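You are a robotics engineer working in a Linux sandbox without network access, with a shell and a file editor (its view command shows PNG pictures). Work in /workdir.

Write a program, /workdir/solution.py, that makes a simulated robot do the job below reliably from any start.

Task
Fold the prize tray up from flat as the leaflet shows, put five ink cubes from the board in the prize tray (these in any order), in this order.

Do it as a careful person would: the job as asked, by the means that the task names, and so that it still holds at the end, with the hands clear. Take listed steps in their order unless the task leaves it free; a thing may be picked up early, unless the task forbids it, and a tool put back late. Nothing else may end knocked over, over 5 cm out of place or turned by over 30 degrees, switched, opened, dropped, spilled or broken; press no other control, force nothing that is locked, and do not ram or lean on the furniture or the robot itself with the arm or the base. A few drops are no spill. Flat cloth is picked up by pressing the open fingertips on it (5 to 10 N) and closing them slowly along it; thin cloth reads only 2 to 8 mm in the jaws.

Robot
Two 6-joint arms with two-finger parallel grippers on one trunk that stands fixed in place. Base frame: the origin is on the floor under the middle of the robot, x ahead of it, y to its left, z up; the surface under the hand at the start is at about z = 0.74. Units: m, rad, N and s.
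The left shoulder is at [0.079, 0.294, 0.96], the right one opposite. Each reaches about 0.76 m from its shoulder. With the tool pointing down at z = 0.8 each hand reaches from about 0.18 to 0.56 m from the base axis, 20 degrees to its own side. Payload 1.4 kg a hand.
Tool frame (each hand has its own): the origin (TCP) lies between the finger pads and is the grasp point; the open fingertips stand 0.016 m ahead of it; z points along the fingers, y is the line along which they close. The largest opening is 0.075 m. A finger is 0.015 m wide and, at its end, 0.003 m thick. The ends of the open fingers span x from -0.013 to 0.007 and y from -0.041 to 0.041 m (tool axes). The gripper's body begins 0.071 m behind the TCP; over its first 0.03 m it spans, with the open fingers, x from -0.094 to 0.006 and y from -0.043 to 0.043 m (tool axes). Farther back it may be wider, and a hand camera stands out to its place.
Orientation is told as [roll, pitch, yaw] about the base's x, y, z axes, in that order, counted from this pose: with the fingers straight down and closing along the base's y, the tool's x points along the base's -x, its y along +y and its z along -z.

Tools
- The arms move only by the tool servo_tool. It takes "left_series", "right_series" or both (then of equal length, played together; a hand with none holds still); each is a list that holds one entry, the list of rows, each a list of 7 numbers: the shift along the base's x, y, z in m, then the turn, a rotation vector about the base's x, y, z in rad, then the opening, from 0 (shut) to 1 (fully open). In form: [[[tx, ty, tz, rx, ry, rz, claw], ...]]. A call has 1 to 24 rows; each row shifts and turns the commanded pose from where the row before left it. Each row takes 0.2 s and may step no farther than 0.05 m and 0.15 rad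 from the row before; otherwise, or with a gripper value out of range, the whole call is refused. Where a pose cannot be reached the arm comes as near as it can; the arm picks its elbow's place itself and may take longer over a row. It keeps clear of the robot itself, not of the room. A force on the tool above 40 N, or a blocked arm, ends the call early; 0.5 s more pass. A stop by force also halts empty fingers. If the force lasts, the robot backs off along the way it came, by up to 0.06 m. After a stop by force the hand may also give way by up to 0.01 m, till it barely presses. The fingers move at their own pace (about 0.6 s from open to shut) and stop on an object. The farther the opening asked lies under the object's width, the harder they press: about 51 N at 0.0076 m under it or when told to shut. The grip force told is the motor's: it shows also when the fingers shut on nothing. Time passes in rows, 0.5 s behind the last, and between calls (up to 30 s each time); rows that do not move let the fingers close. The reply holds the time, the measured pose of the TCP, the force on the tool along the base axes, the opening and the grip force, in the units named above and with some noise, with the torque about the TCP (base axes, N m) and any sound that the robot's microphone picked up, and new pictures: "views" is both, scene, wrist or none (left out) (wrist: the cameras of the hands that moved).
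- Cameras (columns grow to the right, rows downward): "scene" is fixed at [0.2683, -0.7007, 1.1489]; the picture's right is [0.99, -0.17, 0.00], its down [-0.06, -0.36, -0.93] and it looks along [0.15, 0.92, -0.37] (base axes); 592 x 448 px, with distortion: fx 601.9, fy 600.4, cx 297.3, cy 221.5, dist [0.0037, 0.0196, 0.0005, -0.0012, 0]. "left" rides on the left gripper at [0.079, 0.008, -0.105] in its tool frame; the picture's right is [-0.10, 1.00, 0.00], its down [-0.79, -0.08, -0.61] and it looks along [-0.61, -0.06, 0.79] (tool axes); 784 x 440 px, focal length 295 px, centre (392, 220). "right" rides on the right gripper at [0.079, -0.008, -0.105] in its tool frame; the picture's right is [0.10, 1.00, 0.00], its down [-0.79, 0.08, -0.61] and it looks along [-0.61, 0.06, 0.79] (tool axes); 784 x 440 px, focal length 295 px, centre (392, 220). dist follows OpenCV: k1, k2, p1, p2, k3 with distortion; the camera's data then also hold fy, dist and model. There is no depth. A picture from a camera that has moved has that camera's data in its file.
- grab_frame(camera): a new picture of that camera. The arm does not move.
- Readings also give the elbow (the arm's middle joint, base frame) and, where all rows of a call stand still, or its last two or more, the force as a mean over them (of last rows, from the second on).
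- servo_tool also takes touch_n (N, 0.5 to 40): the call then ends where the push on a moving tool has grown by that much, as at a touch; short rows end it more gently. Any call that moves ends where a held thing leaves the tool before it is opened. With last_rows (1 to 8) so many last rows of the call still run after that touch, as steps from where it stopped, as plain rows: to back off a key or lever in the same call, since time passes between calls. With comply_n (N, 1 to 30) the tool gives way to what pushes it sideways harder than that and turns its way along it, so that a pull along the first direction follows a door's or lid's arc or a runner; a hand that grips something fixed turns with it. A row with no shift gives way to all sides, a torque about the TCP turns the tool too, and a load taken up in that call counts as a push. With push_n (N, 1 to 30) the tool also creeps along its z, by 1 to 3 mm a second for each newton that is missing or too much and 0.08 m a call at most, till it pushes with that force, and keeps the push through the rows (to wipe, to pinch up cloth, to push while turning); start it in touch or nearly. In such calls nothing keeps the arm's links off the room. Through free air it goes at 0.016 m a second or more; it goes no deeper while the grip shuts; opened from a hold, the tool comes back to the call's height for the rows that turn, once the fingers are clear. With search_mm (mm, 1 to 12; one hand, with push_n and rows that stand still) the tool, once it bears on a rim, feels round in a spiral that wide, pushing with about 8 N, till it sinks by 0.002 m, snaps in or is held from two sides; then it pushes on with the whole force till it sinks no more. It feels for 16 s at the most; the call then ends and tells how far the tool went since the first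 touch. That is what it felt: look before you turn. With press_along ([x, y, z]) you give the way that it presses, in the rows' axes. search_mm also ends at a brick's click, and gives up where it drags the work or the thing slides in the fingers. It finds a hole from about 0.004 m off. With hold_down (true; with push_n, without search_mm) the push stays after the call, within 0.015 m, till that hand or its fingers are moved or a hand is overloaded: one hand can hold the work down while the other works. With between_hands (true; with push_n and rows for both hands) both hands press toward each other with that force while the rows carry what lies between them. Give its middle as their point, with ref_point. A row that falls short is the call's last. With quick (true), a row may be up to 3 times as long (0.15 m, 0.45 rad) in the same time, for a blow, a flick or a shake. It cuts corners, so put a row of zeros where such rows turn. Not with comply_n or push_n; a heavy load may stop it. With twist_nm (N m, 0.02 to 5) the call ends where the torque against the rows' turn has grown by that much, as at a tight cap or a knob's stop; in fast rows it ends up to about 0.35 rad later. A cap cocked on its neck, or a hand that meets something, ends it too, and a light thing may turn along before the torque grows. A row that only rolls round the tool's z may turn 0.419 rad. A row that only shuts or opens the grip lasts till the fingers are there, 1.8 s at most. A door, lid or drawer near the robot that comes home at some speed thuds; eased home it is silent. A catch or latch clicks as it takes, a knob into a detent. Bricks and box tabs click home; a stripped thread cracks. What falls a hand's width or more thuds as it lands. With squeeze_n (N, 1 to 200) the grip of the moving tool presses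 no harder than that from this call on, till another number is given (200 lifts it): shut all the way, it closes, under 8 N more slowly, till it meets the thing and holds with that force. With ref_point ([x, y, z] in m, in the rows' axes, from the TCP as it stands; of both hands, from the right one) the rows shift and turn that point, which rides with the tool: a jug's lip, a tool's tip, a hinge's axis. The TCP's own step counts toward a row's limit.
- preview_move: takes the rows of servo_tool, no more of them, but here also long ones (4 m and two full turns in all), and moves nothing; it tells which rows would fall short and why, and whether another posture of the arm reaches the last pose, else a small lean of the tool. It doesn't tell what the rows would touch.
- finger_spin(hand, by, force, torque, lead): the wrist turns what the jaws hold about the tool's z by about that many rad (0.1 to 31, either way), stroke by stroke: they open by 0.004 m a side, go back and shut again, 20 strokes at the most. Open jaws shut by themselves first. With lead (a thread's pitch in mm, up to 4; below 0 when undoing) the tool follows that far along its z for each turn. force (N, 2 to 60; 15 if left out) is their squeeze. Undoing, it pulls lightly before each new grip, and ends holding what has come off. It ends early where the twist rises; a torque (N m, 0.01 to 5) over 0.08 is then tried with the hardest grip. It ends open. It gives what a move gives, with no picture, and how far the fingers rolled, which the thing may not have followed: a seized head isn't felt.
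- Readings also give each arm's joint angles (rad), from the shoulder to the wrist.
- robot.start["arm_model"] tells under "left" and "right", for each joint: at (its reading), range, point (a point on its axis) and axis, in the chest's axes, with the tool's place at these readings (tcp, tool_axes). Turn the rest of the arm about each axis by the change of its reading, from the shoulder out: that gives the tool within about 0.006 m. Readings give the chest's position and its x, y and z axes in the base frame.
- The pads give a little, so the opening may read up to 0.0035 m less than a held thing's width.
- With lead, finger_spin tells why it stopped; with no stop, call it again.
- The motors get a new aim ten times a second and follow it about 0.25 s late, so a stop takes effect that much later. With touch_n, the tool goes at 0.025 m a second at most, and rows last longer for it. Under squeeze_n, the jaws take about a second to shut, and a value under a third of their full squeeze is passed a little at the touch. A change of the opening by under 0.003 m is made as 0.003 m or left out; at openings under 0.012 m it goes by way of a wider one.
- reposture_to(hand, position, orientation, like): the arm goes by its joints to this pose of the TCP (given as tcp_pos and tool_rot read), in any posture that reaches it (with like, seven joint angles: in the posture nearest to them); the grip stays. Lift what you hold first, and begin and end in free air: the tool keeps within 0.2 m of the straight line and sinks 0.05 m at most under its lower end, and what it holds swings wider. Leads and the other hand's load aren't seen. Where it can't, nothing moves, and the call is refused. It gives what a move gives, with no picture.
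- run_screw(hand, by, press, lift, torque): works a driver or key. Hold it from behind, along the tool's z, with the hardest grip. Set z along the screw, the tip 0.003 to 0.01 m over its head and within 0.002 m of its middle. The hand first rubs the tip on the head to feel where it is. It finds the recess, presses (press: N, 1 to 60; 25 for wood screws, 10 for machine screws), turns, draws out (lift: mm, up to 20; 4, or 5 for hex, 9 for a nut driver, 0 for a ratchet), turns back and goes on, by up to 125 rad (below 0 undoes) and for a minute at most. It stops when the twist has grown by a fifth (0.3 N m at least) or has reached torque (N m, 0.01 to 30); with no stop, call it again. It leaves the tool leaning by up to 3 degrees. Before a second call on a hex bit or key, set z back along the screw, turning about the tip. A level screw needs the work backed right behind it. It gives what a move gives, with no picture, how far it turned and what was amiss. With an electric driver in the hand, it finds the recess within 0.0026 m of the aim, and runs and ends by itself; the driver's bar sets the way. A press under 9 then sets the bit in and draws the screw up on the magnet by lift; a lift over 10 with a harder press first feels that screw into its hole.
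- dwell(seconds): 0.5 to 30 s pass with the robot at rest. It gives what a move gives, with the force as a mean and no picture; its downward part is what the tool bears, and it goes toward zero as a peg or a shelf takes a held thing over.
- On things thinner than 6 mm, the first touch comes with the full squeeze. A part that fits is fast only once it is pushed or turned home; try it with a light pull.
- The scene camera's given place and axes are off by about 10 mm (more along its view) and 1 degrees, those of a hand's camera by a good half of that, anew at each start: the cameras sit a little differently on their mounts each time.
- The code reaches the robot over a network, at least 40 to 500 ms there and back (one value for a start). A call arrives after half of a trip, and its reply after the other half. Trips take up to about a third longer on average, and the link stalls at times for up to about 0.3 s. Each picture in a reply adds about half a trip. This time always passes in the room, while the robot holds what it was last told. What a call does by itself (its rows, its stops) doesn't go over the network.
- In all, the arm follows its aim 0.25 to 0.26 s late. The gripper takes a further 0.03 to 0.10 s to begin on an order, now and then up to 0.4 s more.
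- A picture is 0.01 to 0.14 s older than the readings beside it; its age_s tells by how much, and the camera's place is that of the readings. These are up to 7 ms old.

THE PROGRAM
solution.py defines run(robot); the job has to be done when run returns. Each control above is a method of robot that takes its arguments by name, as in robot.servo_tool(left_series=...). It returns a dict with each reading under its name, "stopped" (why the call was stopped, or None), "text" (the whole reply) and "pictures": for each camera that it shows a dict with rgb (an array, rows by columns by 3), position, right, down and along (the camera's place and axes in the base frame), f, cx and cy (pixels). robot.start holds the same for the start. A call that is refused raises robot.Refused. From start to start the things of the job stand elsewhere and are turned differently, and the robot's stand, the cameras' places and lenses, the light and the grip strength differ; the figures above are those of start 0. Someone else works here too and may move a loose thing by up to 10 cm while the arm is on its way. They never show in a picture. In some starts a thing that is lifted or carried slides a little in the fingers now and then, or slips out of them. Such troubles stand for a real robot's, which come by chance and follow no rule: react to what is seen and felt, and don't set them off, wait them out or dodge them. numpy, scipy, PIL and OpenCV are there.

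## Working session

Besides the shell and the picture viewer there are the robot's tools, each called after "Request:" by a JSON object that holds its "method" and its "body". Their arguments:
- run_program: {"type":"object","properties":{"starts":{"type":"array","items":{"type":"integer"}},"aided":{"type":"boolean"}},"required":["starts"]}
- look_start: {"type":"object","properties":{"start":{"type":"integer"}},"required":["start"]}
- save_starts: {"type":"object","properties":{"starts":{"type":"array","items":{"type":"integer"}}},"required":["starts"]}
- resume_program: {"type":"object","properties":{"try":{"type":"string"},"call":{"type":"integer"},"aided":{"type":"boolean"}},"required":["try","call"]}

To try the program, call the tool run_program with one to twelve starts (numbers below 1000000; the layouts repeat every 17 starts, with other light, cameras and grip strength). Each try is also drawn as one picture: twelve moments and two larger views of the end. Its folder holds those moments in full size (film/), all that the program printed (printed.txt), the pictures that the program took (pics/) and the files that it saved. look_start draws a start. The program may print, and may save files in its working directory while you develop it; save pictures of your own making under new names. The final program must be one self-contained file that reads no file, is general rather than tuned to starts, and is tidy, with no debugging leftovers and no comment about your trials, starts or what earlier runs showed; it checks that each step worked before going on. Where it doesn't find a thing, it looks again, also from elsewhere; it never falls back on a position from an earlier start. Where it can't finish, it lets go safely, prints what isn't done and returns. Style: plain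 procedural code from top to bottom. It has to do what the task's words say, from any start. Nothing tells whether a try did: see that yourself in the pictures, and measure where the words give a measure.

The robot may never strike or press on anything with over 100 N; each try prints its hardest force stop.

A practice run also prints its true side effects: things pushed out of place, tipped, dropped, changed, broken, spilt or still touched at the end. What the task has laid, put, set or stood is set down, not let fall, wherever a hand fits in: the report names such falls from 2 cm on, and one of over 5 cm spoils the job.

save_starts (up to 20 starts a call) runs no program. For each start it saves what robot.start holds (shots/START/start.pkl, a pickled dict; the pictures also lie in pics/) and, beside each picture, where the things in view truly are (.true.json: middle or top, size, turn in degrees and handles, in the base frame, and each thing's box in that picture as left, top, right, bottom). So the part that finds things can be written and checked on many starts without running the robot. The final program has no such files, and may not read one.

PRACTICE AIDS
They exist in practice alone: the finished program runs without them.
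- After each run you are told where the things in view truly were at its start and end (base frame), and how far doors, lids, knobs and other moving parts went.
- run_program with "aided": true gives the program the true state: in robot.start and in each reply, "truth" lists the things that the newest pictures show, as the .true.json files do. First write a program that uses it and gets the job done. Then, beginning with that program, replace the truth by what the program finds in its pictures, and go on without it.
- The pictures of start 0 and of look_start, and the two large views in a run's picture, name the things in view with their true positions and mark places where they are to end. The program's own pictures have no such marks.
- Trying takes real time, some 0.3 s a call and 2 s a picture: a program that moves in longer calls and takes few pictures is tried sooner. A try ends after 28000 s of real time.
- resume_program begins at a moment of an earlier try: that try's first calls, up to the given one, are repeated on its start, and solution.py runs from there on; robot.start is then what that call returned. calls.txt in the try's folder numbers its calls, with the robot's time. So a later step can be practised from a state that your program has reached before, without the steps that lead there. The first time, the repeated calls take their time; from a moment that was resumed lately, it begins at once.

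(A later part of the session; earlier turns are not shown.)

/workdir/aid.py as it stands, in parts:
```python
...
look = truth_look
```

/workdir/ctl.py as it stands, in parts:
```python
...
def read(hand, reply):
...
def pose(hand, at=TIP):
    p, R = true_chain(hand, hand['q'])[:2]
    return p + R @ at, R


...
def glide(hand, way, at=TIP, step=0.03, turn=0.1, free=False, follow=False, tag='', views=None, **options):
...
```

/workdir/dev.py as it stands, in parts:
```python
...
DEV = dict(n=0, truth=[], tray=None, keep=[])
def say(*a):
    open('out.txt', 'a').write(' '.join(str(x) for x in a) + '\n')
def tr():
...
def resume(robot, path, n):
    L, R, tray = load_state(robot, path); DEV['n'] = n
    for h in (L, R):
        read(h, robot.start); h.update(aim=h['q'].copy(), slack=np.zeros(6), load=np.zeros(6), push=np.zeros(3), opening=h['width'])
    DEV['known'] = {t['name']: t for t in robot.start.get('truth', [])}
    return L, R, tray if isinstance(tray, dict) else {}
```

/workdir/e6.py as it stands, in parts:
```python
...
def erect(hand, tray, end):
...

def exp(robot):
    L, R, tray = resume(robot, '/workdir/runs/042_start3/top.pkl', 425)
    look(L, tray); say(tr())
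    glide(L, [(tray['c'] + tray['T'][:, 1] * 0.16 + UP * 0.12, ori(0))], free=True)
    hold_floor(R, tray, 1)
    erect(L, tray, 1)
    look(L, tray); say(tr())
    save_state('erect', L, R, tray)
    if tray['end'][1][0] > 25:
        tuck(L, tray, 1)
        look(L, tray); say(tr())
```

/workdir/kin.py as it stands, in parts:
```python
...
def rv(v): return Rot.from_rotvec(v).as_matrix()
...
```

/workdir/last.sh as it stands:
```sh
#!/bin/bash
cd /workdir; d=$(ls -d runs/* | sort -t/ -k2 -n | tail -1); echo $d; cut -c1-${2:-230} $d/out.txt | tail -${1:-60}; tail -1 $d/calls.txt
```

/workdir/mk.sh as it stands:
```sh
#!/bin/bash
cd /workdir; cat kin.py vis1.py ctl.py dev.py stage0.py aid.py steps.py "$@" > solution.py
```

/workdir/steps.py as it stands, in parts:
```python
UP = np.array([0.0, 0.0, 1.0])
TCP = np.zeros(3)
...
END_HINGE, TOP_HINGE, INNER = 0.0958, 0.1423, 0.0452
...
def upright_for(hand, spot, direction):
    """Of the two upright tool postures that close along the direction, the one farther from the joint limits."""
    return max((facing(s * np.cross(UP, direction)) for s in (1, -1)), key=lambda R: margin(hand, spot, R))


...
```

Request:
{"method": "resume_program", "body": {"try": "042_start3", "call": 425, "aided": true}}

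```text
start 3: the program ran to its end; ended at 729 s after 35 calls; force stops 0; side effects: prize tray is still touched; prize tray right inner is still touched; picture: runs/044_start3/film.png
truly, at the start (base frame, m): prize tray middle [0.371, 0.154, 0.741], turned 85.0 degrees; ink cube middle [0.402, -0.154, 0.76], turned 73.0 degrees; prize tray inside top [0.367, 0.154, 0.742], turned 85.0 degrees; ink cube middle [0.308, -0.213, 0.76], turned 74.0 degrees; ink cube middle [0.324, -0.137, 0.76], turned 80.0 degrees; ink cube middle [0.238, -0.158, 0.76], turned 82.0 degrees; ink cube middle [0.386, -0.23, 0.76], turned 81.0 degrees; prize tray left back ear middle [0.276, 0.041, 0.741], turned to 0.0 degrees (shut 90.0, open 0.0); board middle [0.316, -0.175, 0.745], turned 78.0 degrees; prize tray left outer wall middle [0.36, 0.036, 0.741], turned to 0.0 degrees (shut 90.0, open 0.0); prize tray left wall top middle [0.358, 0.012, 0.741], turned to 0.0 degrees (shut 90.0, open 0.0); prize tray left inner wall middle [0.356, -0.012, 0.741], turned to 0.0 degrees (shut 90.0, open 0.0); prize tray back wall middle [0.286, 0.162, 0.741], turned to 0.0 degrees (shut 90.0, open 0.0); leaf-stamped t-shirt middle [0.398, -0.406, 0.77], its own corners (two of the hem, then the upper outer ends) [[0.417, -0.358, 0.742], [0.412, -0.423, 0.741], [0.415, -0.49, 0.741], [0.359, -0.344, 0.741]], the middle of its top edge [0.387, -0.459, 0.767], 21% lying open; prize tray left front ear middle [0.443, 0.026, 0.741], turned to 0.0 degrees (shut 90.0, open 0.0); prize tray front wall middle [0.456, 0.146, 0.741], turned to 0.0 degrees (shut 90.0, open 0.0)
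truly, at the end (base frame, m): prize tray middle [0.286, 0.074, 0.741], turned 88.0 degrees; prize tray inside top [0.282, 0.074, 0.742], turned 88.0 degrees; ink cube middle [0.309, -0.221, 0.76], turned 78.0 degrees; ink cube middle [0.32, -0.145, 0.76], turned 84.0 degrees; ink cube middle [0.236, -0.171, 0.76], turned 86.0 degrees; prize tray right inner wall middle [0.29, 0.172, 0.788], turned to 64.5 degrees (shut 90.0, open 0.0); prize tray right wall top middle [0.291, 0.194, 0.78], turned to 44.2 degrees (shut 90.0, open 0.0); prize tray right outer wall middle [0.29, 0.182, 0.759], turned to 55.9 degrees (shut 90.0, open 0.0); prize tray right back ear middle [0.251, 0.172, 0.765], turned to 83.4 degrees (shut 90.0, open 0.0); prize tray left outer wall middle [0.281, -0.044, 0.741], turned to 0.0 degrees (shut 90.0, open 0.0); prize tray right front ear middle [0.329, 0.169, 0.765], turned to 82.6 degrees (shut 90.0, open 0.0); prize tray left wall top middle [0.28, -0.068, 0.741], turned to -0.0 degrees (shut 90.0, open 0.0); prize tray left back ear middle [0.215, -0.045, 0.761], turned to -0.7 degrees (shut 90.0, open 0.0); prize tray back wall middle [0.22, 0.076, 0.763], turned to 83.1 degrees (shut 90.0, open 0.0); prize tray left front ear middle [0.348, -0.05, 0.761], turned to -2.3 degrees (shut 90.0, open 0.0); prize tray front wall middle [0.352, 0.071, 0.763], turned to 81.8 degrees (shut 90.0, open 0.0)
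truly, parts that move: prize tray left back ear turns from 90 (shut) to 0 (open) degrees: 0 at the start, -0.8 to 0 on the way, -0.7 at the end; prize tray left outer wall turns from 90 (shut) to 0 (open) degrees: 0 at the start, 0 to 0.4 on the way, 0 at the end; prize tray left wall top turns from 90 (shut) to 0 (open) degrees: 0 at the start, -0.1 to 0 on the way, -0 at the end; prize tray left inner wall turns from 90 (shut) to 0 (open) degrees: 0 at the start, 0 to 0 on the way, 0 at the end; prize tray back wall turns from 90 (shut) to 0 (open) degrees: 0 at the start, 0 to 84.2 on the way, 83.1 at the end; prize tray left front ear turns from 90 (shut) to 0 (open) degrees: 0 at the start, -2.3 to 0 on the way, -2.3 at the end; prize tray front wall turns from 90 (shut) to 0 (open) degrees: 0 at the start, 0 to 82 on the way, 81.8 at the end; prize tray right inner wall turns from 90 (shut) to 0 (open) degrees: 57.6 at the start, 15.4 to 107.5 on the way, 64.5 at the end
```

```bash
cd /workdir && ./last.sh 200 170
```

```text
runs/044_start3
284,72,88 bw:83 fw:82 rbe:81 rfe:79 riw:58 rwt:41 
431 hold r at -1,-56,2 e -1,-1,0 F -1,-3,13 w0.0  right hand out of reach, approached as far as the arm can: row 6 (row 6: the arm would meet the robot's body; short by 0
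433 start l at -3,143,26 e -3,2,0 F -1,-1,1 w30.3  | 284,72,88 bw:83 rbe:81 rfe:79 riw:58 rwt:41 fw:? 
434 start l at -1,141,25 e -1,1,-1 F 2,-0,-1 w30.3  | 284,72,88 bw:83 rbe:81 rfe:79 riw:58 rwt:41 fw:? 
435 gripped l at 1,139,25 e 1,-1,-1 F 1,0,-0 w1.2  | 284,72,88 bw:83 rbe:81 rfe:79 riw:58 rwt:40 fw:? 
436 raised 30 102 l at 2,132,47 e 2,0,-2 F -0,0,-4 w1.2  | 285,73,88 bw:83 rbe:81 rfe:79 riw:40 row:28 rwt:34 fw:? 
437 raised 55 105 l at 1,117,62 e 1,1,-1 F -2,3,-2 w1.2  | 285,73,88 bw:82 rbe:82 rfe:81 riw:28 row:53 rwt:24 fw:? 
438 raised 70 108 l at 1,105,68 e 1,1,0 F -4,4,-2 w1.2  | 285,73,88 bw:81 rbe:85 rfe:84 riw:21 row:68 rwt:19 fw:? 
439 raised 80 110 l at 1,98,69 e 1,2,-0 F -2,4,-2 w1.2  | 285,73,88 bw:81 rbe:87 rfe:86 riw:15 row:76 rwt:19 fw:? 
440 back l at 1,118,60 e 1,-3,3 F 6,-3,-2 w1.2  | 285,73,88 bw:81 rbe:81 rfe:79 riw:31 row:51 rwt:29 fw:? 
442 away l at -5,115,124 e -4,-4,4 F 1,-1,1 w50.4  | 285,73,88 bw:81 fw:79 riw:36 rwt:31 rbe:? rfe:? row:? 
285,73,88 bw:81 fw:79 riw:36 rwt:31 rbe:? rfe:? row:? 
STATE erect call 444
446 start l at 2,160,57 e 2,-0,1 F 0,1,2 w32.4  | 285,73,88 bw:81 rbe:81 rfe:79 riw:36 row:36 rwt:31 fw:? 
447 start l at 0,160,55 e 0,-0,-1 F 1,1,-0 w32.4  | 285,73,88 bw:81 rbe:81 rfe:79 riw:36 row:36 rwt:31 fw:? 
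448 tuck 42 34 l at 0,134,56 e 0,2,0 F 3,2,-1 w32.4  | 285,73,88 bw:81 rbe:81 rfe:79 riw:51 row:47 rwt:46 fw:? 
    tip 44 34 []
449 tuck 24 35 l at 0,115,59 e 0,1,2 F 3,2,-0 w32.4  | 285,73,88 bw:81 rbe:81 rfe:80 riw:56 row:54 rwt:50 fw:? 
    tip 25 37 []
450 tuck 10 35 l at 0,109,60 e 0,10,3 F 2,7,8 w32.4  | 285,73,88 bw:80 rbe:82 rfe:84 riw:57 row:58 rwt:50 fw:? 
    tip 21 39 []
451 tuck 7 33 l at -1,91,62 e -1,0,11 F -2,7,19 w29.7  | 285,73,88 bw:80 rbe:87 rfe:106 riw:57 row:77 rwt:48 fw:? 
    tip 7 44 []
452 tuck 6 26 l at -5,83,24 e -5,-7,-18 F -1,3,3 w24.3  | 285,73,88 bw:83 rbe:90 rfe:90 riw:86 row:89 rwt:70 fw:? 
    tip -1 8 []
453 tuck 4 20 l at 0,90,33 e 0,-2,-3 F 0,-2,-4 w14.1  | 286,73,88 bw:84 rbe:89 rfe:89 riw:95 row:89 rwt:72 fw:? 
    tip 1 17 []
454 tuck 3 17 l at 0,92,33 e 0,-2,0 F 2,-1,-1 w8.7  | 286,73,88 bw:84 rbe:90 rfe:90 riw:105 row:89 rwt:71 fw:? 
    tip 1 17 []
455 tuck 1 10 l at 1,94,33 e 1,-3,7 F 1,-2,8 w6.0  | 286,73,88 bw:84 rbe:90 rfe:90 riw:108 row:90 rwt:73 fw:? 
    tip 1 17 []
456 tuck 1 4 l at 1,94,33 e 1,-3,13 F 2,-2,17 w6.0  | 286,73,88 bw:84 rbe:90 rfe:90 riw:107 row:90 rwt:73 fw:? 
    tip 1 17 []
458 away l at -0,100,70 e 1,4,-17 F -1,0,-2 w30.0  | 286,74,88 bw:83 rbe:84 rfe:83 riw:64 row:56 rwt:44 fw:? 
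286,74,88 bw:83 rbe:83 rfe:83 riw:64 row:56 rwt:44 fw:? 
460 728.7 s grab_frame
```

```bash
cd /workdir
python3 - <<'E'
s=open('e6.py').read()
a=s.index("def exp")
s=s[:a]+'''def exp(robot):
    L, R, tray = resume(robot, '/workdir/runs/044_start3/erect.pkl', 454)
    DEV['tray'] = tray['c'], tray['T']
    out = tray['T'][:, 1]; hinge = tray['c'] + out * END_HINGE
    upright = upright_for(L, hinge + UP * 0.03, out)
    def tips(s, h, width, lean=0, down=0):
        return hinge + out * s + UP * h, rv(np.cross(out, UP) * np.radians(lean)) @ upright, width, -down * UP
    for sq, lean in ((9, 0), (14, 0), (11, -5), (11, 6)):
        glide(L, [tips(-0.003, 0.034, 0.013, lean), ()], free=True, squeeze_n=200, tag='up')
        glide(L, [tips(-0.003, 0.034, 0.013, lean), ()], free=True, tag='up')
        glide(L, [tips(-0.003, 0.03, 0.0, lean, 0), (), (), ()], tag='shut %d %d' % (sq, lean), squeeze_n=sq)
        glide(L, [tips(-0.003, 0.024, 0.0, lean, 1.4 * sq), ()], tag='a')
        glide(L, [tips(-0.003, 0.012, 0.0, lean, 1.7 * sq), ()], tag='b', views='both')
        say([l for l in L['reply']['text'].split('\\n') if 'left' not in l and 'right' not in l and 'chest' not in l], L['reply']['left_grip_force'])
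        glide(L, [(None, None, None, 0 * UP)])
    glide(L, [(None, None, 0.03), ()], TCP, free=True, squeeze_n=200)
    glide(L, [(pose(L, TCP)[0] + UP * 0.07,)], TCP, tag='away')
    look(L, tray); say(tr())
'''
open('e8.py','w').write(s)
E
./mk.sh e8.py
```

```text
(no output)
```

Request:
{"method": "resume_program", "body": {"try": "044_start3", "call": 454, "aided": true}}

```text
start 3: the program ran to its end; ended at 766 s after 28 calls; force stops 0; side effects: prize tray is still touched; picture: runs/045_start3/film.png
truly, at the start (base frame, m): prize tray middle [0.371, 0.154, 0.741], turned 85.0 degrees; ink cube middle [0.402, -0.154, 0.76], turned 73.0 degrees; prize tray inside top [0.367, 0.154, 0.742], turned 85.0 degrees; ink cube middle [0.308, -0.213, 0.76], turned 74.0 degrees; ink cube middle [0.324, -0.137, 0.76], turned 80.0 degrees; ink cube middle [0.238, -0.158, 0.76], turned 82.0 degrees; ink cube middle [0.386, -0.23, 0.76], turned 81.0 degrees; prize tray left back ear middle [0.276, 0.041, 0.741], turned to 0.0 degrees (shut 90.0, open 0.0); board middle [0.316, -0.175, 0.745], turned 78.0 degrees; prize tray left outer wall middle [0.36, 0.036, 0.741], turned to 0.0 degrees (shut 90.0, open 0.0); prize tray left wall top middle [0.358, 0.012, 0.741], turned to 0.0 degrees (shut 90.0, open 0.0); prize tray left inner wall middle [0.356, -0.012, 0.741], turned to 0.0 degrees (shut 90.0, open 0.0); prize tray back wall middle [0.286, 0.162, 0.741], turned to 0.0 degrees (shut 90.0, open 0.0); leaf-stamped t-shirt middle [0.398, -0.406, 0.77], its own corners (two of the hem, then the upper outer ends) [[0.417, -0.358, 0.742], [0.412, -0.423, 0.741], [0.415, -0.49, 0.741], [0.359, -0.344, 0.741]], the middle of its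 top edge [0.387, -0.459, 0.767], 21% lying open; prize tray left front ear middle [0.443, 0.026, 0.741], turned to 0.0 degrees (shut 90.0, open 0.0); prize tray front wall middle [0.456, 0.146, 0.741], turned to 0.0 degrees (shut 90.0, open 0.0)
truly, at the end (base frame, m): prize tray middle [0.286, 0.074, 0.741], turned 88.0 degrees; prize tray inside top [0.282, 0.074, 0.742], turned 88.0 degrees; ink cube middle [0.309, -0.221, 0.76], turned 78.0 degrees; ink cube middle [0.321, -0.145, 0.76], turned 84.0 degrees; ink cube middle [0.236, -0.171, 0.76], turned 86.0 degrees; prize tray right wall top middle [0.289, 0.168, 0.785], turned to 93.4 degrees (shut 90.0, open 0.0); prize tray right inner wall middle [0.289, 0.165, 0.763], turned to 85.7 degrees (shut 90.0, open 0.0); prize tray right outer wall middle [0.29, 0.17, 0.763], turned to 89.4 degrees (shut 90.0, open 0.0); prize tray left outer wall middle [0.281, -0.044, 0.741], turned to 0.0 degrees (shut 90.0, open 0.0); prize tray right back ear middle [0.253, 0.169, 0.763], turned to 89.5 degrees (shut 90.0, open 0.0); prize tray right front ear middle [0.326, 0.166, 0.763], turned to 89.5 degrees (shut 90.0, open 0.0); prize tray left wall top middle [0.28, -0.068, 0.741], turned to -0.1 degrees (shut 90.0, open 0.0); prize tray left back ear middle [0.216, -0.044, 0.762], turned to -0.7 degrees (shut 90.0, open 0.0); prize tray back wall middle [0.221, 0.077, 0.763], turned to 87.4 degrees (shut 90.0, open 0.0); prize tray left front ear middle [0.347, -0.049, 0.761], turned to -2.3 degrees (shut 90.0, open 0.0); prize tray front wall middle [0.35, 0.072, 0.763], turned to 87.3 degrees (shut 90.0, open 0.0)
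truly, parts that move: prize tray left back ear turns from 90 (shut) to 0 (open) degrees: 0 at the start, -0.8 to 0 on the way, -0.7 at the end; prize tray left outer wall turns from 90 (shut) to 0 (open) degrees: 0 at the start, 0 to 0.4 on the way, 0 at the end; prize tray left wall top turns from 90 (shut) to 0 (open) degrees: 0 at the start, -0.1 to 0 on the way, -0.1 at the end; prize tray left inner wall turns from 90 (shut) to 0 (open) degrees: 0 at the start, 0 to 0 on the way, 0 at the end; prize tray back wall turns from 90 (shut) to 0 (open) degrees: 0 at the start, 0 to 87.4 on the way, 87.4 at the end; prize tray left front ear turns from 90 (shut) to 0 (open) degrees: 0 at the start, -2.3 to 0 on the way, -2.3 at the end; prize tray front wall turns from 90 (shut) to 0 (open) degrees: 0 at the start, 0 to 87.3 on the way, 87.3 at the end; prize tray right inner wall turns from 90 (shut) to 0 (open) degrees: 57.6 at the start, 15.4 to 109.2 on the way, 85.7 at the end
```

```bash
cd /workdir && ./last.sh 200 190
```

```text
runs/045_start3
455 up l at 2,91,33 e 2,-1,-1 F -2,-0,-3 w13.2  | 286,73,88 bw:84 rbe:89 rfe:89 riw:93 row:88 rwt:64 
456 up l at 3,91,36 e 3,-1,2 F 0,1,-2 w13.2  | 286,73,88 bw:84 rbe:89 rfe:89 riw:89 row:88 rwt:62 
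457 shut 9 0 l at 2,93,36 e 2,-0,6 F -0,1,4 w6.0  | 286,74,88 bw:84 rbe:90 rfe:90 riw:109 row:90 rwt:71 
458 a l at 2,93,30 e 2,1,6 F 0,0,15 w6.3  heard: click, click | 286,74,88 bw:85 rbe:90 rfe:90 riw:92 row:90 rwt:89 
459 b l at 3,94,17 e 3,1,5 F 1,-2,7 w6.3  | 286,74,88 bw:87 rbe:90 rfe:90 riw:86 row:90 rwt:94 
['time: 730.3', 'stops so far: 6, the hardest at 40 N'] 12.0
461 up l at -2,94,35 e -2,1,1 F -1,-0,-2 w13.2  | 286,74,88 bw:87 rbe:90 rfe:90 riw:86 row:89 rwt:93 
462 up l at 2,92,34 e 2,-0,0 F 1,-1,0 w13.2  | 286,74,88 bw:87 rbe:90 rfe:90 riw:86 row:89 rwt:93 
463 shut 14 0 l at 2,93,32 e 2,-0,2 F 0,1,5 w6.3  | 286,74,88 bw:87 rbe:90 rfe:90 riw:88 row:90 rwt:93 
464 a l at 1,94,15 e 1,1,-9 F 2,-1,12 w6.3  | 286,74,88 bw:87 rbe:90 rfe:90 riw:84 row:90 rwt:96 
465 b l at 0,94,2 e 0,1,-10 F 3,-2,15 w6.0  | 286,74,88 bw:87 rbe:90 rfe:90 riw:85 row:90 rwt:96 
['time: 740.0', 'stops so far: 6, the hardest at 40 N'] 48.9
467 up l at -2,94,43 e -2,1,9 F 1,-1,-1 w12.9  | 286,74,88 bw:87 rbe:90 rfe:90 riw:85 row:89 rwt:94 
468 up l at 0,92,34 e 0,-1,-0 F -0,1,2 w12.9  | 286,74,88 bw:87 rbe:90 rfe:90 riw:85 row:89 rwt:94 
469 shut 11 -5 l at 0,92,31 e 0,-0,1 F -0,0,5 w6.6  | 286,74,88 bw:87 rbe:90 rfe:90 riw:85 row:89 rwt:94 
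470 a l at 1,94,31 e 1,1,7 F 1,-1,22 w6.3  | 286,74,88 bw:87 rbe:90 rfe:90 riw:85 row:89 rwt:95 
471 b l at -3,95,28 e -3,2,16 F -1,1,33 w6.3  | 286,74,88 bw:87 rbe:90 rfe:90 riw:85 row:89 rwt:96 
['time: 750.6', 'stops so far: 6, the hardest at 40 N'] 32.4
473 up l at 1,93,15 e 1,0,-19 F -3,2,2 w11.4  | 286,74,88 bw:87 rbe:90 rfe:90 riw:85 row:89 rwt:94 
474 up l at 0,93,35 e 0,0,1 F 0,1,-3 w11.4  | 286,74,88 bw:87 rbe:90 rfe:90 riw:85 row:89 rwt:94 
475 shut 11 6 l at 1,93,34 e 1,0,4 F 2,0,7 w6.6  | 286,74,88 bw:87 rbe:90 rfe:90 riw:86 row:91 rwt:94 
476 a l at 0,93,34 e 0,0,10 F -1,2,23 w6.6  | 286,74,88 bw:87 rbe:90 rfe:90 riw:86 row:91 rwt:94 
477 b l at -3,95,31 e -3,2,19 F -1,2,34 w6.6  | 286,74,88 bw:87 rbe:90 rfe:90 riw:86 row:91 rwt:95 
['time: 760.3', 'stops so far: 6, the hardest at 40 N'] 36.2
480 away l at -1,93,76 e 0,1,-22 F -1,0,-3 w29.7  | 286,74,88 bw:87 rbe:90 rfe:90 riw:86 row:89 rwt:93 
286,74,88 bw:87 rbe:90 rfe:90 riw:86 row:89 rwt:93 
482 765.7 s grab_frame
```

```bash
cd /workdir && ls && cat mk.sh last.sh && cat kin.py ctl.py dev.py
```

```text
aid.py
cal.pkl
ctl.py
dev.py
e1.py
e2.py
e3.py
e4.py
e5.py
e6.py
e7.py
e8.py
kin.py
last.sh
lib0.py
lib1.py
mk.sh
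pics
runs
shots
show.py
solution.py
stage0.py
start0
steps.py
t_cal.py
t_cal2.py
t_fing.py
t_fr.py
t_k.py
t_map.py
t_r.py
t_roll.py
v
vis0.py
vis1.py
#!/bin/bash
cd /workdir; cat kin.py vis1.py ctl.py dev.py stage0.py aid.py steps.py "$@" > solution.py
#!/bin/bash
cd /workdir; d=$(ls -d runs/* | sort -t/ -k2 -n | tail -1); echo $d; cut -c1-${2:-230} $d/out.txt | tail -${1:-60}; tail -1 $d/calls.txt
import numpy as np
from scipy.spatial.transform import Rotation as Rot
R0 = np.diag([-1.0, 1.0, -1.0])
def rv(v): return Rot.from_rotvec(v).as_matrix()
def logr(R): return Rot.from_matrix(R).as_rotvec()
def axrot(a, t):
    K = np.array([[0, -a[2], a[1]], [a[2], 0, -a[0]], [-a[1], a[0], 0]])
    return np.eye(3) + np.sin(t) * K + (1 - np.cos(t)) * K @ K
J = [0, 1, 3, 4, 5, 6]
class Arm:
    def __init__(s, start, h):
        m = start['arm_model'][h]
        s.q0 = np.array(m['at'])[J]; s.rng = np.array(m['range'])[J]
        s.pt = np.array(m['point'])[J] + start['chest position']
        s.ax = np.array(m['axis'])[J]; s.ax /= np.linalg.norm(s.ax, axis=1)[:, None]
        s.p = np.array(m['tcp']) + start['chest position']; s.R = np.array(m['tool_axes']).T
    def fk(s, q):
        R = np.eye(3); t = np.zeros(3); P = []; A = []
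        for i in range(6):
            P.append(R @ s.pt[i] + t); A.append(R @ s.ax[i])
            Ri = axrot(s.ax[i], q[i] - s.q0[i]); t = t + R @ (s.pt[i] - Ri @ s.pt[i]); R = R @ Ri
        return R @ s.p + t, R @ s.R, np.array(P), np.array(A)
    def ik(s, p, R, q=None):
        q = (s.q0 if q is None else q).copy()
        for it in range(60):
            pp, RR, P, A = s.fk(q)
            e = np.r_[p - pp, 0.3 * logr(R @ RR.T)]
            if np.linalg.norm(e) < 1e-4: break
            Jm = np.vstack([np.cross(A, pp - P).T, 0.3 * A.T])
            d = np.linalg.solve(Jm.T @ Jm + 1e-4 * np.eye(6), Jm.T @ e)
            q = q + d * min(1, 0.4 / np.abs(d).max())
        margin = np.minimum(q - s.rng[:, 0], s.rng[:, 1] - q)
        return q, np.linalg.norm(e), margin
def ori(yaw, fwd=0.0, side=0.0):
    """degrees: yaw about z; fwd > 0 fingers point away from the camera side; side > 0 fingers point to the tool's +y."""
    return rv([0, 0, np.radians(yaw)]) @ rv([0, -np.radians(fwd), 0]) @ rv([np.radians(side), 0, 0]) @ R0
JOINTS = [0, 1, 3, 4, 5, 6]
STIFF = np.array([80.0, 80.0, 80.0, 25.0, 10.0, 10.0])
STICK = np.radians([0.25, 0.65, 0.45, 0.28, 0.42, 0.38])
TABLE_Z = 0.74
CAL_MEAN = np.r_[np.zeros(14), np.radians([0.05, 0.12, 0.5, 0.75])]
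CAL_SD = np.r_[np.radians([3, 1.5, 1.5, 4, 3, 5]), [0.015] * 3, np.radians([0.7, 0.7]), [0.001] * 3, np.radians([0.05, 0.08, 0.2, 0.3])]
TIP = np.array([0.0, 0.0, 0.016])


def make_hand(robot, name):
    start = robot.start
    model = start['arm_model'][name]
    axes = np.array(model['axis'])[JOINTS]
    chest = np.array(start['chest position'])
    hand = dict(robot=robot, name=name, q0=np.array(model['at'])[JOINTS], limits=np.array(model['range'])[JOINTS],
                points=np.array(model['point'])[JOINTS] + chest, axes=axes / np.linalg.norm(axes, axis=1)[:, None],
                tcp=np.array(model['tcp']) + chest, tool=ortho(np.array(model['tool_axes']).T),
                cal=CAL_MEAN.copy(), sightings=[], slack=np.zeros(6), mount=MOUNT[name], load=np.zeros(6))
    read(hand, start)
    hand['aim'] = hand['q'].copy()
    hand['opening'] = hand['width']
    return hand


def chain(hand, q):
    R, t = np.eye(3), np.zeros(3)
    points, axes = np.zeros((6, 3)), np.zeros((6, 3))
    for i in range(6):
        points[i], axes[i] = R @ hand['points'][i] + t, R @ hand['axes'][i]
        R = R @ axrot(hand['axes'][i], q[i] - hand['q0'][i])
        t = points[i] - R @ hand['points'][i]
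    return R @ hand['tcp'] + t, R @ hand['tool'], points, axes


def gravity_torque(hand, q):
    p, _, points, axes = chain(hand, q)
    centres = np.array([(points[1] + points[2]) / 2, (points[2] + points[3]) / 2, points[4], (points[5] + p) / 2])
    weights = 9.8 * np.array([1.4, 1.0, 0.7, 0.7])
    torque = np.zeros(4)
    for k in range(4):
        first = k if k < 3 else 3
        lever = weights[first:] @ (centres[first:] - points[k + 1])
        torque[k] = lever[0] * axes[k + 1][1] - lever[1] * axes[k + 1][0]
    return torque


def true_chain(hand, q, cal=None, torque=None):
    cal = hand['cal'] if cal is None else cal
    torque = gravity_torque(hand, q) if torque is None else torque
    p, R, points, axes = chain(hand, q + cal[:6] + np.r_[0, cal[14:] * torque, 0])
    tilt = axrot([1, 0, 0], cal[9]) @ axrot([0, 1, 0], cal[10])
    base = hand['points'][0]
    return tilt @ (p + R @ cal[11:14] - base) + base + cal[6:9], tilt @ R, points + cal[6:9], axes


def inverse(hand, forward, p, R, q):
    for _ in range(40):
        p1, R1, points, axes = forward(hand, q)
        error = np.r_[p - p1, 0.3 * logr(R @ R1.T)]
        if np.linalg.norm(error) < 5e-5:
            break
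        jac = np.vstack([np.cross(axes, p1 - points).T, 0.3 * axes.T])
        step = np.linalg.solve(jac.T @ jac + 5e-5 * np.eye(6), jac.T @ error)
        q = q + step * min(1, 0.4 / np.abs(step).max())
    return q, np.linalg.norm(error)


def margin(hand, p, R, at=TIP):
    q, miss = inverse(hand, true_chain, p - R @ at, R, hand['q0'])
    if miss > 1e-3:
        return -1.0
    return min((q - hand['limits'][:, 0]).min(), (hand['limits'][:, 1] - q).min(), (2.75 - q[2]) if 0 else 9)


def read(hand, reply):
    name = hand['name']
    R = Rot.from_euler('xyz', reply[name + '_tool_rot']).as_matrix() @ R0
    q = np.array(reply[name + '_joint angles'])[JOINTS]
    hand['q'] = inverse(hand, chain, np.array(reply[name + '_tcp_pos']), R, q)[0]
    hand['width'] = reply[name + '_width']
    hand['force'] = np.array(reply[name + '_wrist_force'])
    hand['reply'] = reply


def pose(hand, at=TIP):
    p, R = true_chain(hand, hand['q'])[:2]
    return p + R @ at, R


def camera(hand, q=None):
    p, R = true_chain(hand, hand['q'] if q is None else q)[:2]
    return p + R @ hand['mount'][0], R @ hand['mount'][1]


def recalibrate(hand):
    torques = [gravity_torque(hand, s[0]) for s in hand['sightings']]

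    def misfit(cal):
        out = []
        for (q, c, Rc, weight), torque in zip(hand['sightings'], torques):
            p, R = true_chain(hand, q, cal, torque)[:2]
            out.append(weight @ np.r_[p + R @ hand['mount'][0] - c, logr(R @ hand['mount'][1] @ Rc.T)])
        return np.ravel(out)
    hand['cal'], r, _ = solve(misfit, hand['cal'], CAL_SD, CAL_MEAN, scale=2.5, iters=3)
    return r


def plan_rows(hand, way, at, step, turn, free, follow):
    """way: (point, axes, opening in m, force in N) each, None keeps a value."""
    before = hand['aim'] + hand['slack'] + hand['load']
    if free:
        hand['aim'] = hand['q'].copy()
        before = hand['aim'] + hand['slack']
        hand['load'] = np.zeros(6)
        hand['push'] = np.zeros(3)
    bias = np.zeros(6)
    if follow:
        hand['aim'], hand['push'] = hand['q'].copy(), np.zeros(3)
        bias = np.clip(before - hand['q'] - hand['slack'], -0.12, 0.12)
    q = hand['aim']
    p, R = true_chain(hand, q)[:2]
    p, opening, push = p + R @ at, hand['opening'], hand.get('push', np.zeros(3))
    last = chain(hand, before)[:2]
    rows, states = [], []
    slack = hand['slack']
    for target in way:
        p1, R1, opening1, push1 = [old if new is None else new for old, new in zip((p, R, opening, push), (*target, *[None] * 4))]
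        p1, push1 = np.array(p1, float), np.array(push1, float)
        spin = logr(R1 @ R.T)
        n = int(max(1, np.ceil(max(np.linalg.norm(p1 - p) / step, np.linalg.norm(spin) / turn, np.linalg.norm(push1 - push) / 3))))
        for i in range(1, n + 1):
            k = i / n
            pk, Rk = p + k * (p1 - p), rv(k * spin) @ R
            qk, miss = inverse(hand, true_chain, pk - Rk @ at, Rk, q)
            if miss > 1e-3 or np.abs(qk - q).max() > 0.8 or (qk < hand['limits'][:, 0] - 0.02).any() or (qk > hand['limits'][:, 1] + 0.02).any():
                raise ValueError('the %s hand cannot reach %s %s' % (hand['name'], pk.round(3), qk.round(2)))
            qk = np.clip(qk, hand['limits'][:, 0] + 0.012, hand['limits'][:, 1] - 0.012)
            slack = np.clip(slack + 8 * (qk - q), -STICK, STICK)
            q = qk
            _, _, points, axes = true_chain(hand, q)
            load = np.cross(axes, pk - points) @ (push + k * (push1 - push)) / STIFF + bias
            now = chain(hand, np.clip(q + slack + load, hand['limits'][:, 0] + 0.005, hand['limits'][:, 1] - 0.005))[:2]
            shift, rot = now[0] - last[0], logr(now[1] @ last[1].T)
            parts = int(max(1, np.ceil(max(np.linalg.norm(shift) / 0.048, np.linalg.norm(rot) / 0.145))))
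            width = opening + k * (opening1 - opening)
            for _ in range(parts):
                rows.append([float(v) for v in (*shift / parts, *rot / parts, np.clip(width / 0.075, 0, 1))])
                states.append((q, slack, load, width, push + k * (push1 - push)))
            last = now
        p, R, opening, push = p1, R1, opening1, push1
    return rows, states


def glide(hand, way, at=TIP, step=0.03, turn=0.1, free=False, follow=False, tag='', views=None, **options):
    rows, states = plan_rows(hand, way, np.array(at), step, turn, free, follow)
    for i in range(0, len(rows), 24):
        end = min(i + 24, len(rows))
        more = dict(views=views) if views and end == len(rows) else {}
        reply = hand['robot'].servo_tool(**{hand['name'] + '_series': [rows[i:end]]}, **options, **more)
        read(hand, reply)
        hand['aim'], hand['slack'], hand['load'], hand['opening'], hand['push'] = states[end - 1]
        fault = reply['stopped'] or 'out of reach' in reply['text']
        log(hand, reply, tag, at, states[-1][0])  # DEV
        if fault:
            hand['aim'], hand['slack'], hand['load'], hand['push'] = hand['q'].copy(), np.zeros(6), np.zeros(6), np.zeros(3)
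            return False
    return True


def place(hand, p, R, opening=None, at=TIP, tol=0.0015, tries=3, **options):
    for _ in range(tries):
        ok = glide(hand, [(p, R, opening)], at, free=True, **options)
        p1, R1 = pose(hand, np.array(at))
        if not ok or (np.linalg.norm(p1 - p) < tol and np.linalg.norm(logr(R1 @ R.T)) < 6 * tol):
            break
    return ok


def snap(hand):
    reply = hand['robot'].grab_frame(camera=hand['name'])
    log(hand, reply, 'snap', TIP, None)  # DEV
    return reply['pictures'][hand['name']]
import pickle, os
DEV = dict(n=0, truth=[], tray=None, keep=[])
def say(*a):
    open('out.txt', 'a').write(' '.join(str(x) for x in a) + '\n')
def tr():
    T = {t['name']: t for t in DEV['truth']}
    s = ''
    if 'prize tray' in T: s += '%d,%d,%d ' % (*[round(1000 * v) for v in T['prize tray']['centre'][:2]], T['prize tray']['yaw']) + ('t%s ' % T['prize tray']['tilt'] if T['prize tray']['tilt'] else '')
    for k, t in sorted(T.items()):
        if 'now' in t and abs(t['now']) > 2.5: s += ''.join(w[0] for w in k.split()[2:]) + ':%.0f ' % t['now']
    for k, t in sorted(DEV.get('known', {}).items()):
        if k not in T and 'now' in t and abs(t['now']) > 2.5: s += ''.join(w[0] for w in k.split()[2:]) + ':? '
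    return s
def log(hand, reply, tag, at, qgoal):
    DEV['n'] += 1
    if 'truth' in reply: DEV['truth'] = reply['truth']; DEV.setdefault('known', {}).update({t['name']: t for t in reply['truth']})
    for c, pic in reply.get('pictures', {}).items():
        DEV['keep'].append(dict(n=DEV['n'], cam=c, pic=pic, tag=tag, truth=reply.get('truth'), tray=DEV['tray'], width=hand['width'], hand=hand['name'], camera=camera(hand), tool=pose(hand, np.zeros(3))))
    if qgoal is None: return
    at = np.array(at, float)
    p, R = pose(hand, at); g, Rg = true_chain(hand, qgoal)[:2]; g = g + Rg @ at
    c, T = DEV['tray'] if DEV['tray'] is not None else (np.zeros(3), np.eye(3))
    f = lambda v: ','.join('%.0f' % x for x in v)
    extra = [l for l in reply['text'].split('\n') if 'out of reach' in l or 'sound' in l or 'heard' in l]
    if tag or extra or reply['stopped']:
        say(DEV['n'], tag, hand['name'][0], 'at', f(T.T @ (p - c) * 1000), 'e', f(T.T @ (p - g) * 1000), 'F', f(T.T @ hand['force']), 'w%.1f' % (hand['width'] * 1000), (reply['stopped'] or '')[:70], *[e[:200] for e in extra], '|', tr())
def save_state(name, *things):
    strip = lambda t: {k: v for k, v in t.items() if k not in ('robot', 'reply')} if isinstance(t, dict) else t
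    pickle.dump((DEV['n'], [strip(t) for t in things]), open(name + '.pkl', 'wb')); say('STATE', name, 'call', DEV['n'])
def load_state(robot, path):
    DEV['n'], things = pickle.load(open(path, 'rb'))
    for t in things:
        if isinstance(t, dict) and 'aim' in t: t['robot'] = robot; t['reply'] = robot.start
    DEV['truth'] = robot.start.get('truth', [])
    return things
def dump(): pickle.dump(DEV['keep'], open('pics.pkl', 'wb'))
def scene(hand, tag='scene'):
    log(hand, hand['robot'].grab_frame(camera='scene'), tag, TIP, hand['aim'])
def run(robot):
    try:
        exp(robot)
    except ValueError as e:
        import traceback
        say('ABORT', e, [f.lineno for f in traceback.extract_tb(e.__traceback__)])
    dump()
def resume(robot, path, n):
    L, R, tray = load_state(robot, path); DEV['n'] = n
    for h in (L, R):
        read(h, robot.start); h.update(aim=h['q'].copy(), slack=np.zeros(6), load=np.zeros(6), push=np.zeros(3), opening=h['width'])
    DEV['known'] = {t['name']: t for t in robot.start.get('truth', [])}
    return L, R, tray if isinstance(tray, dict) else {}
```

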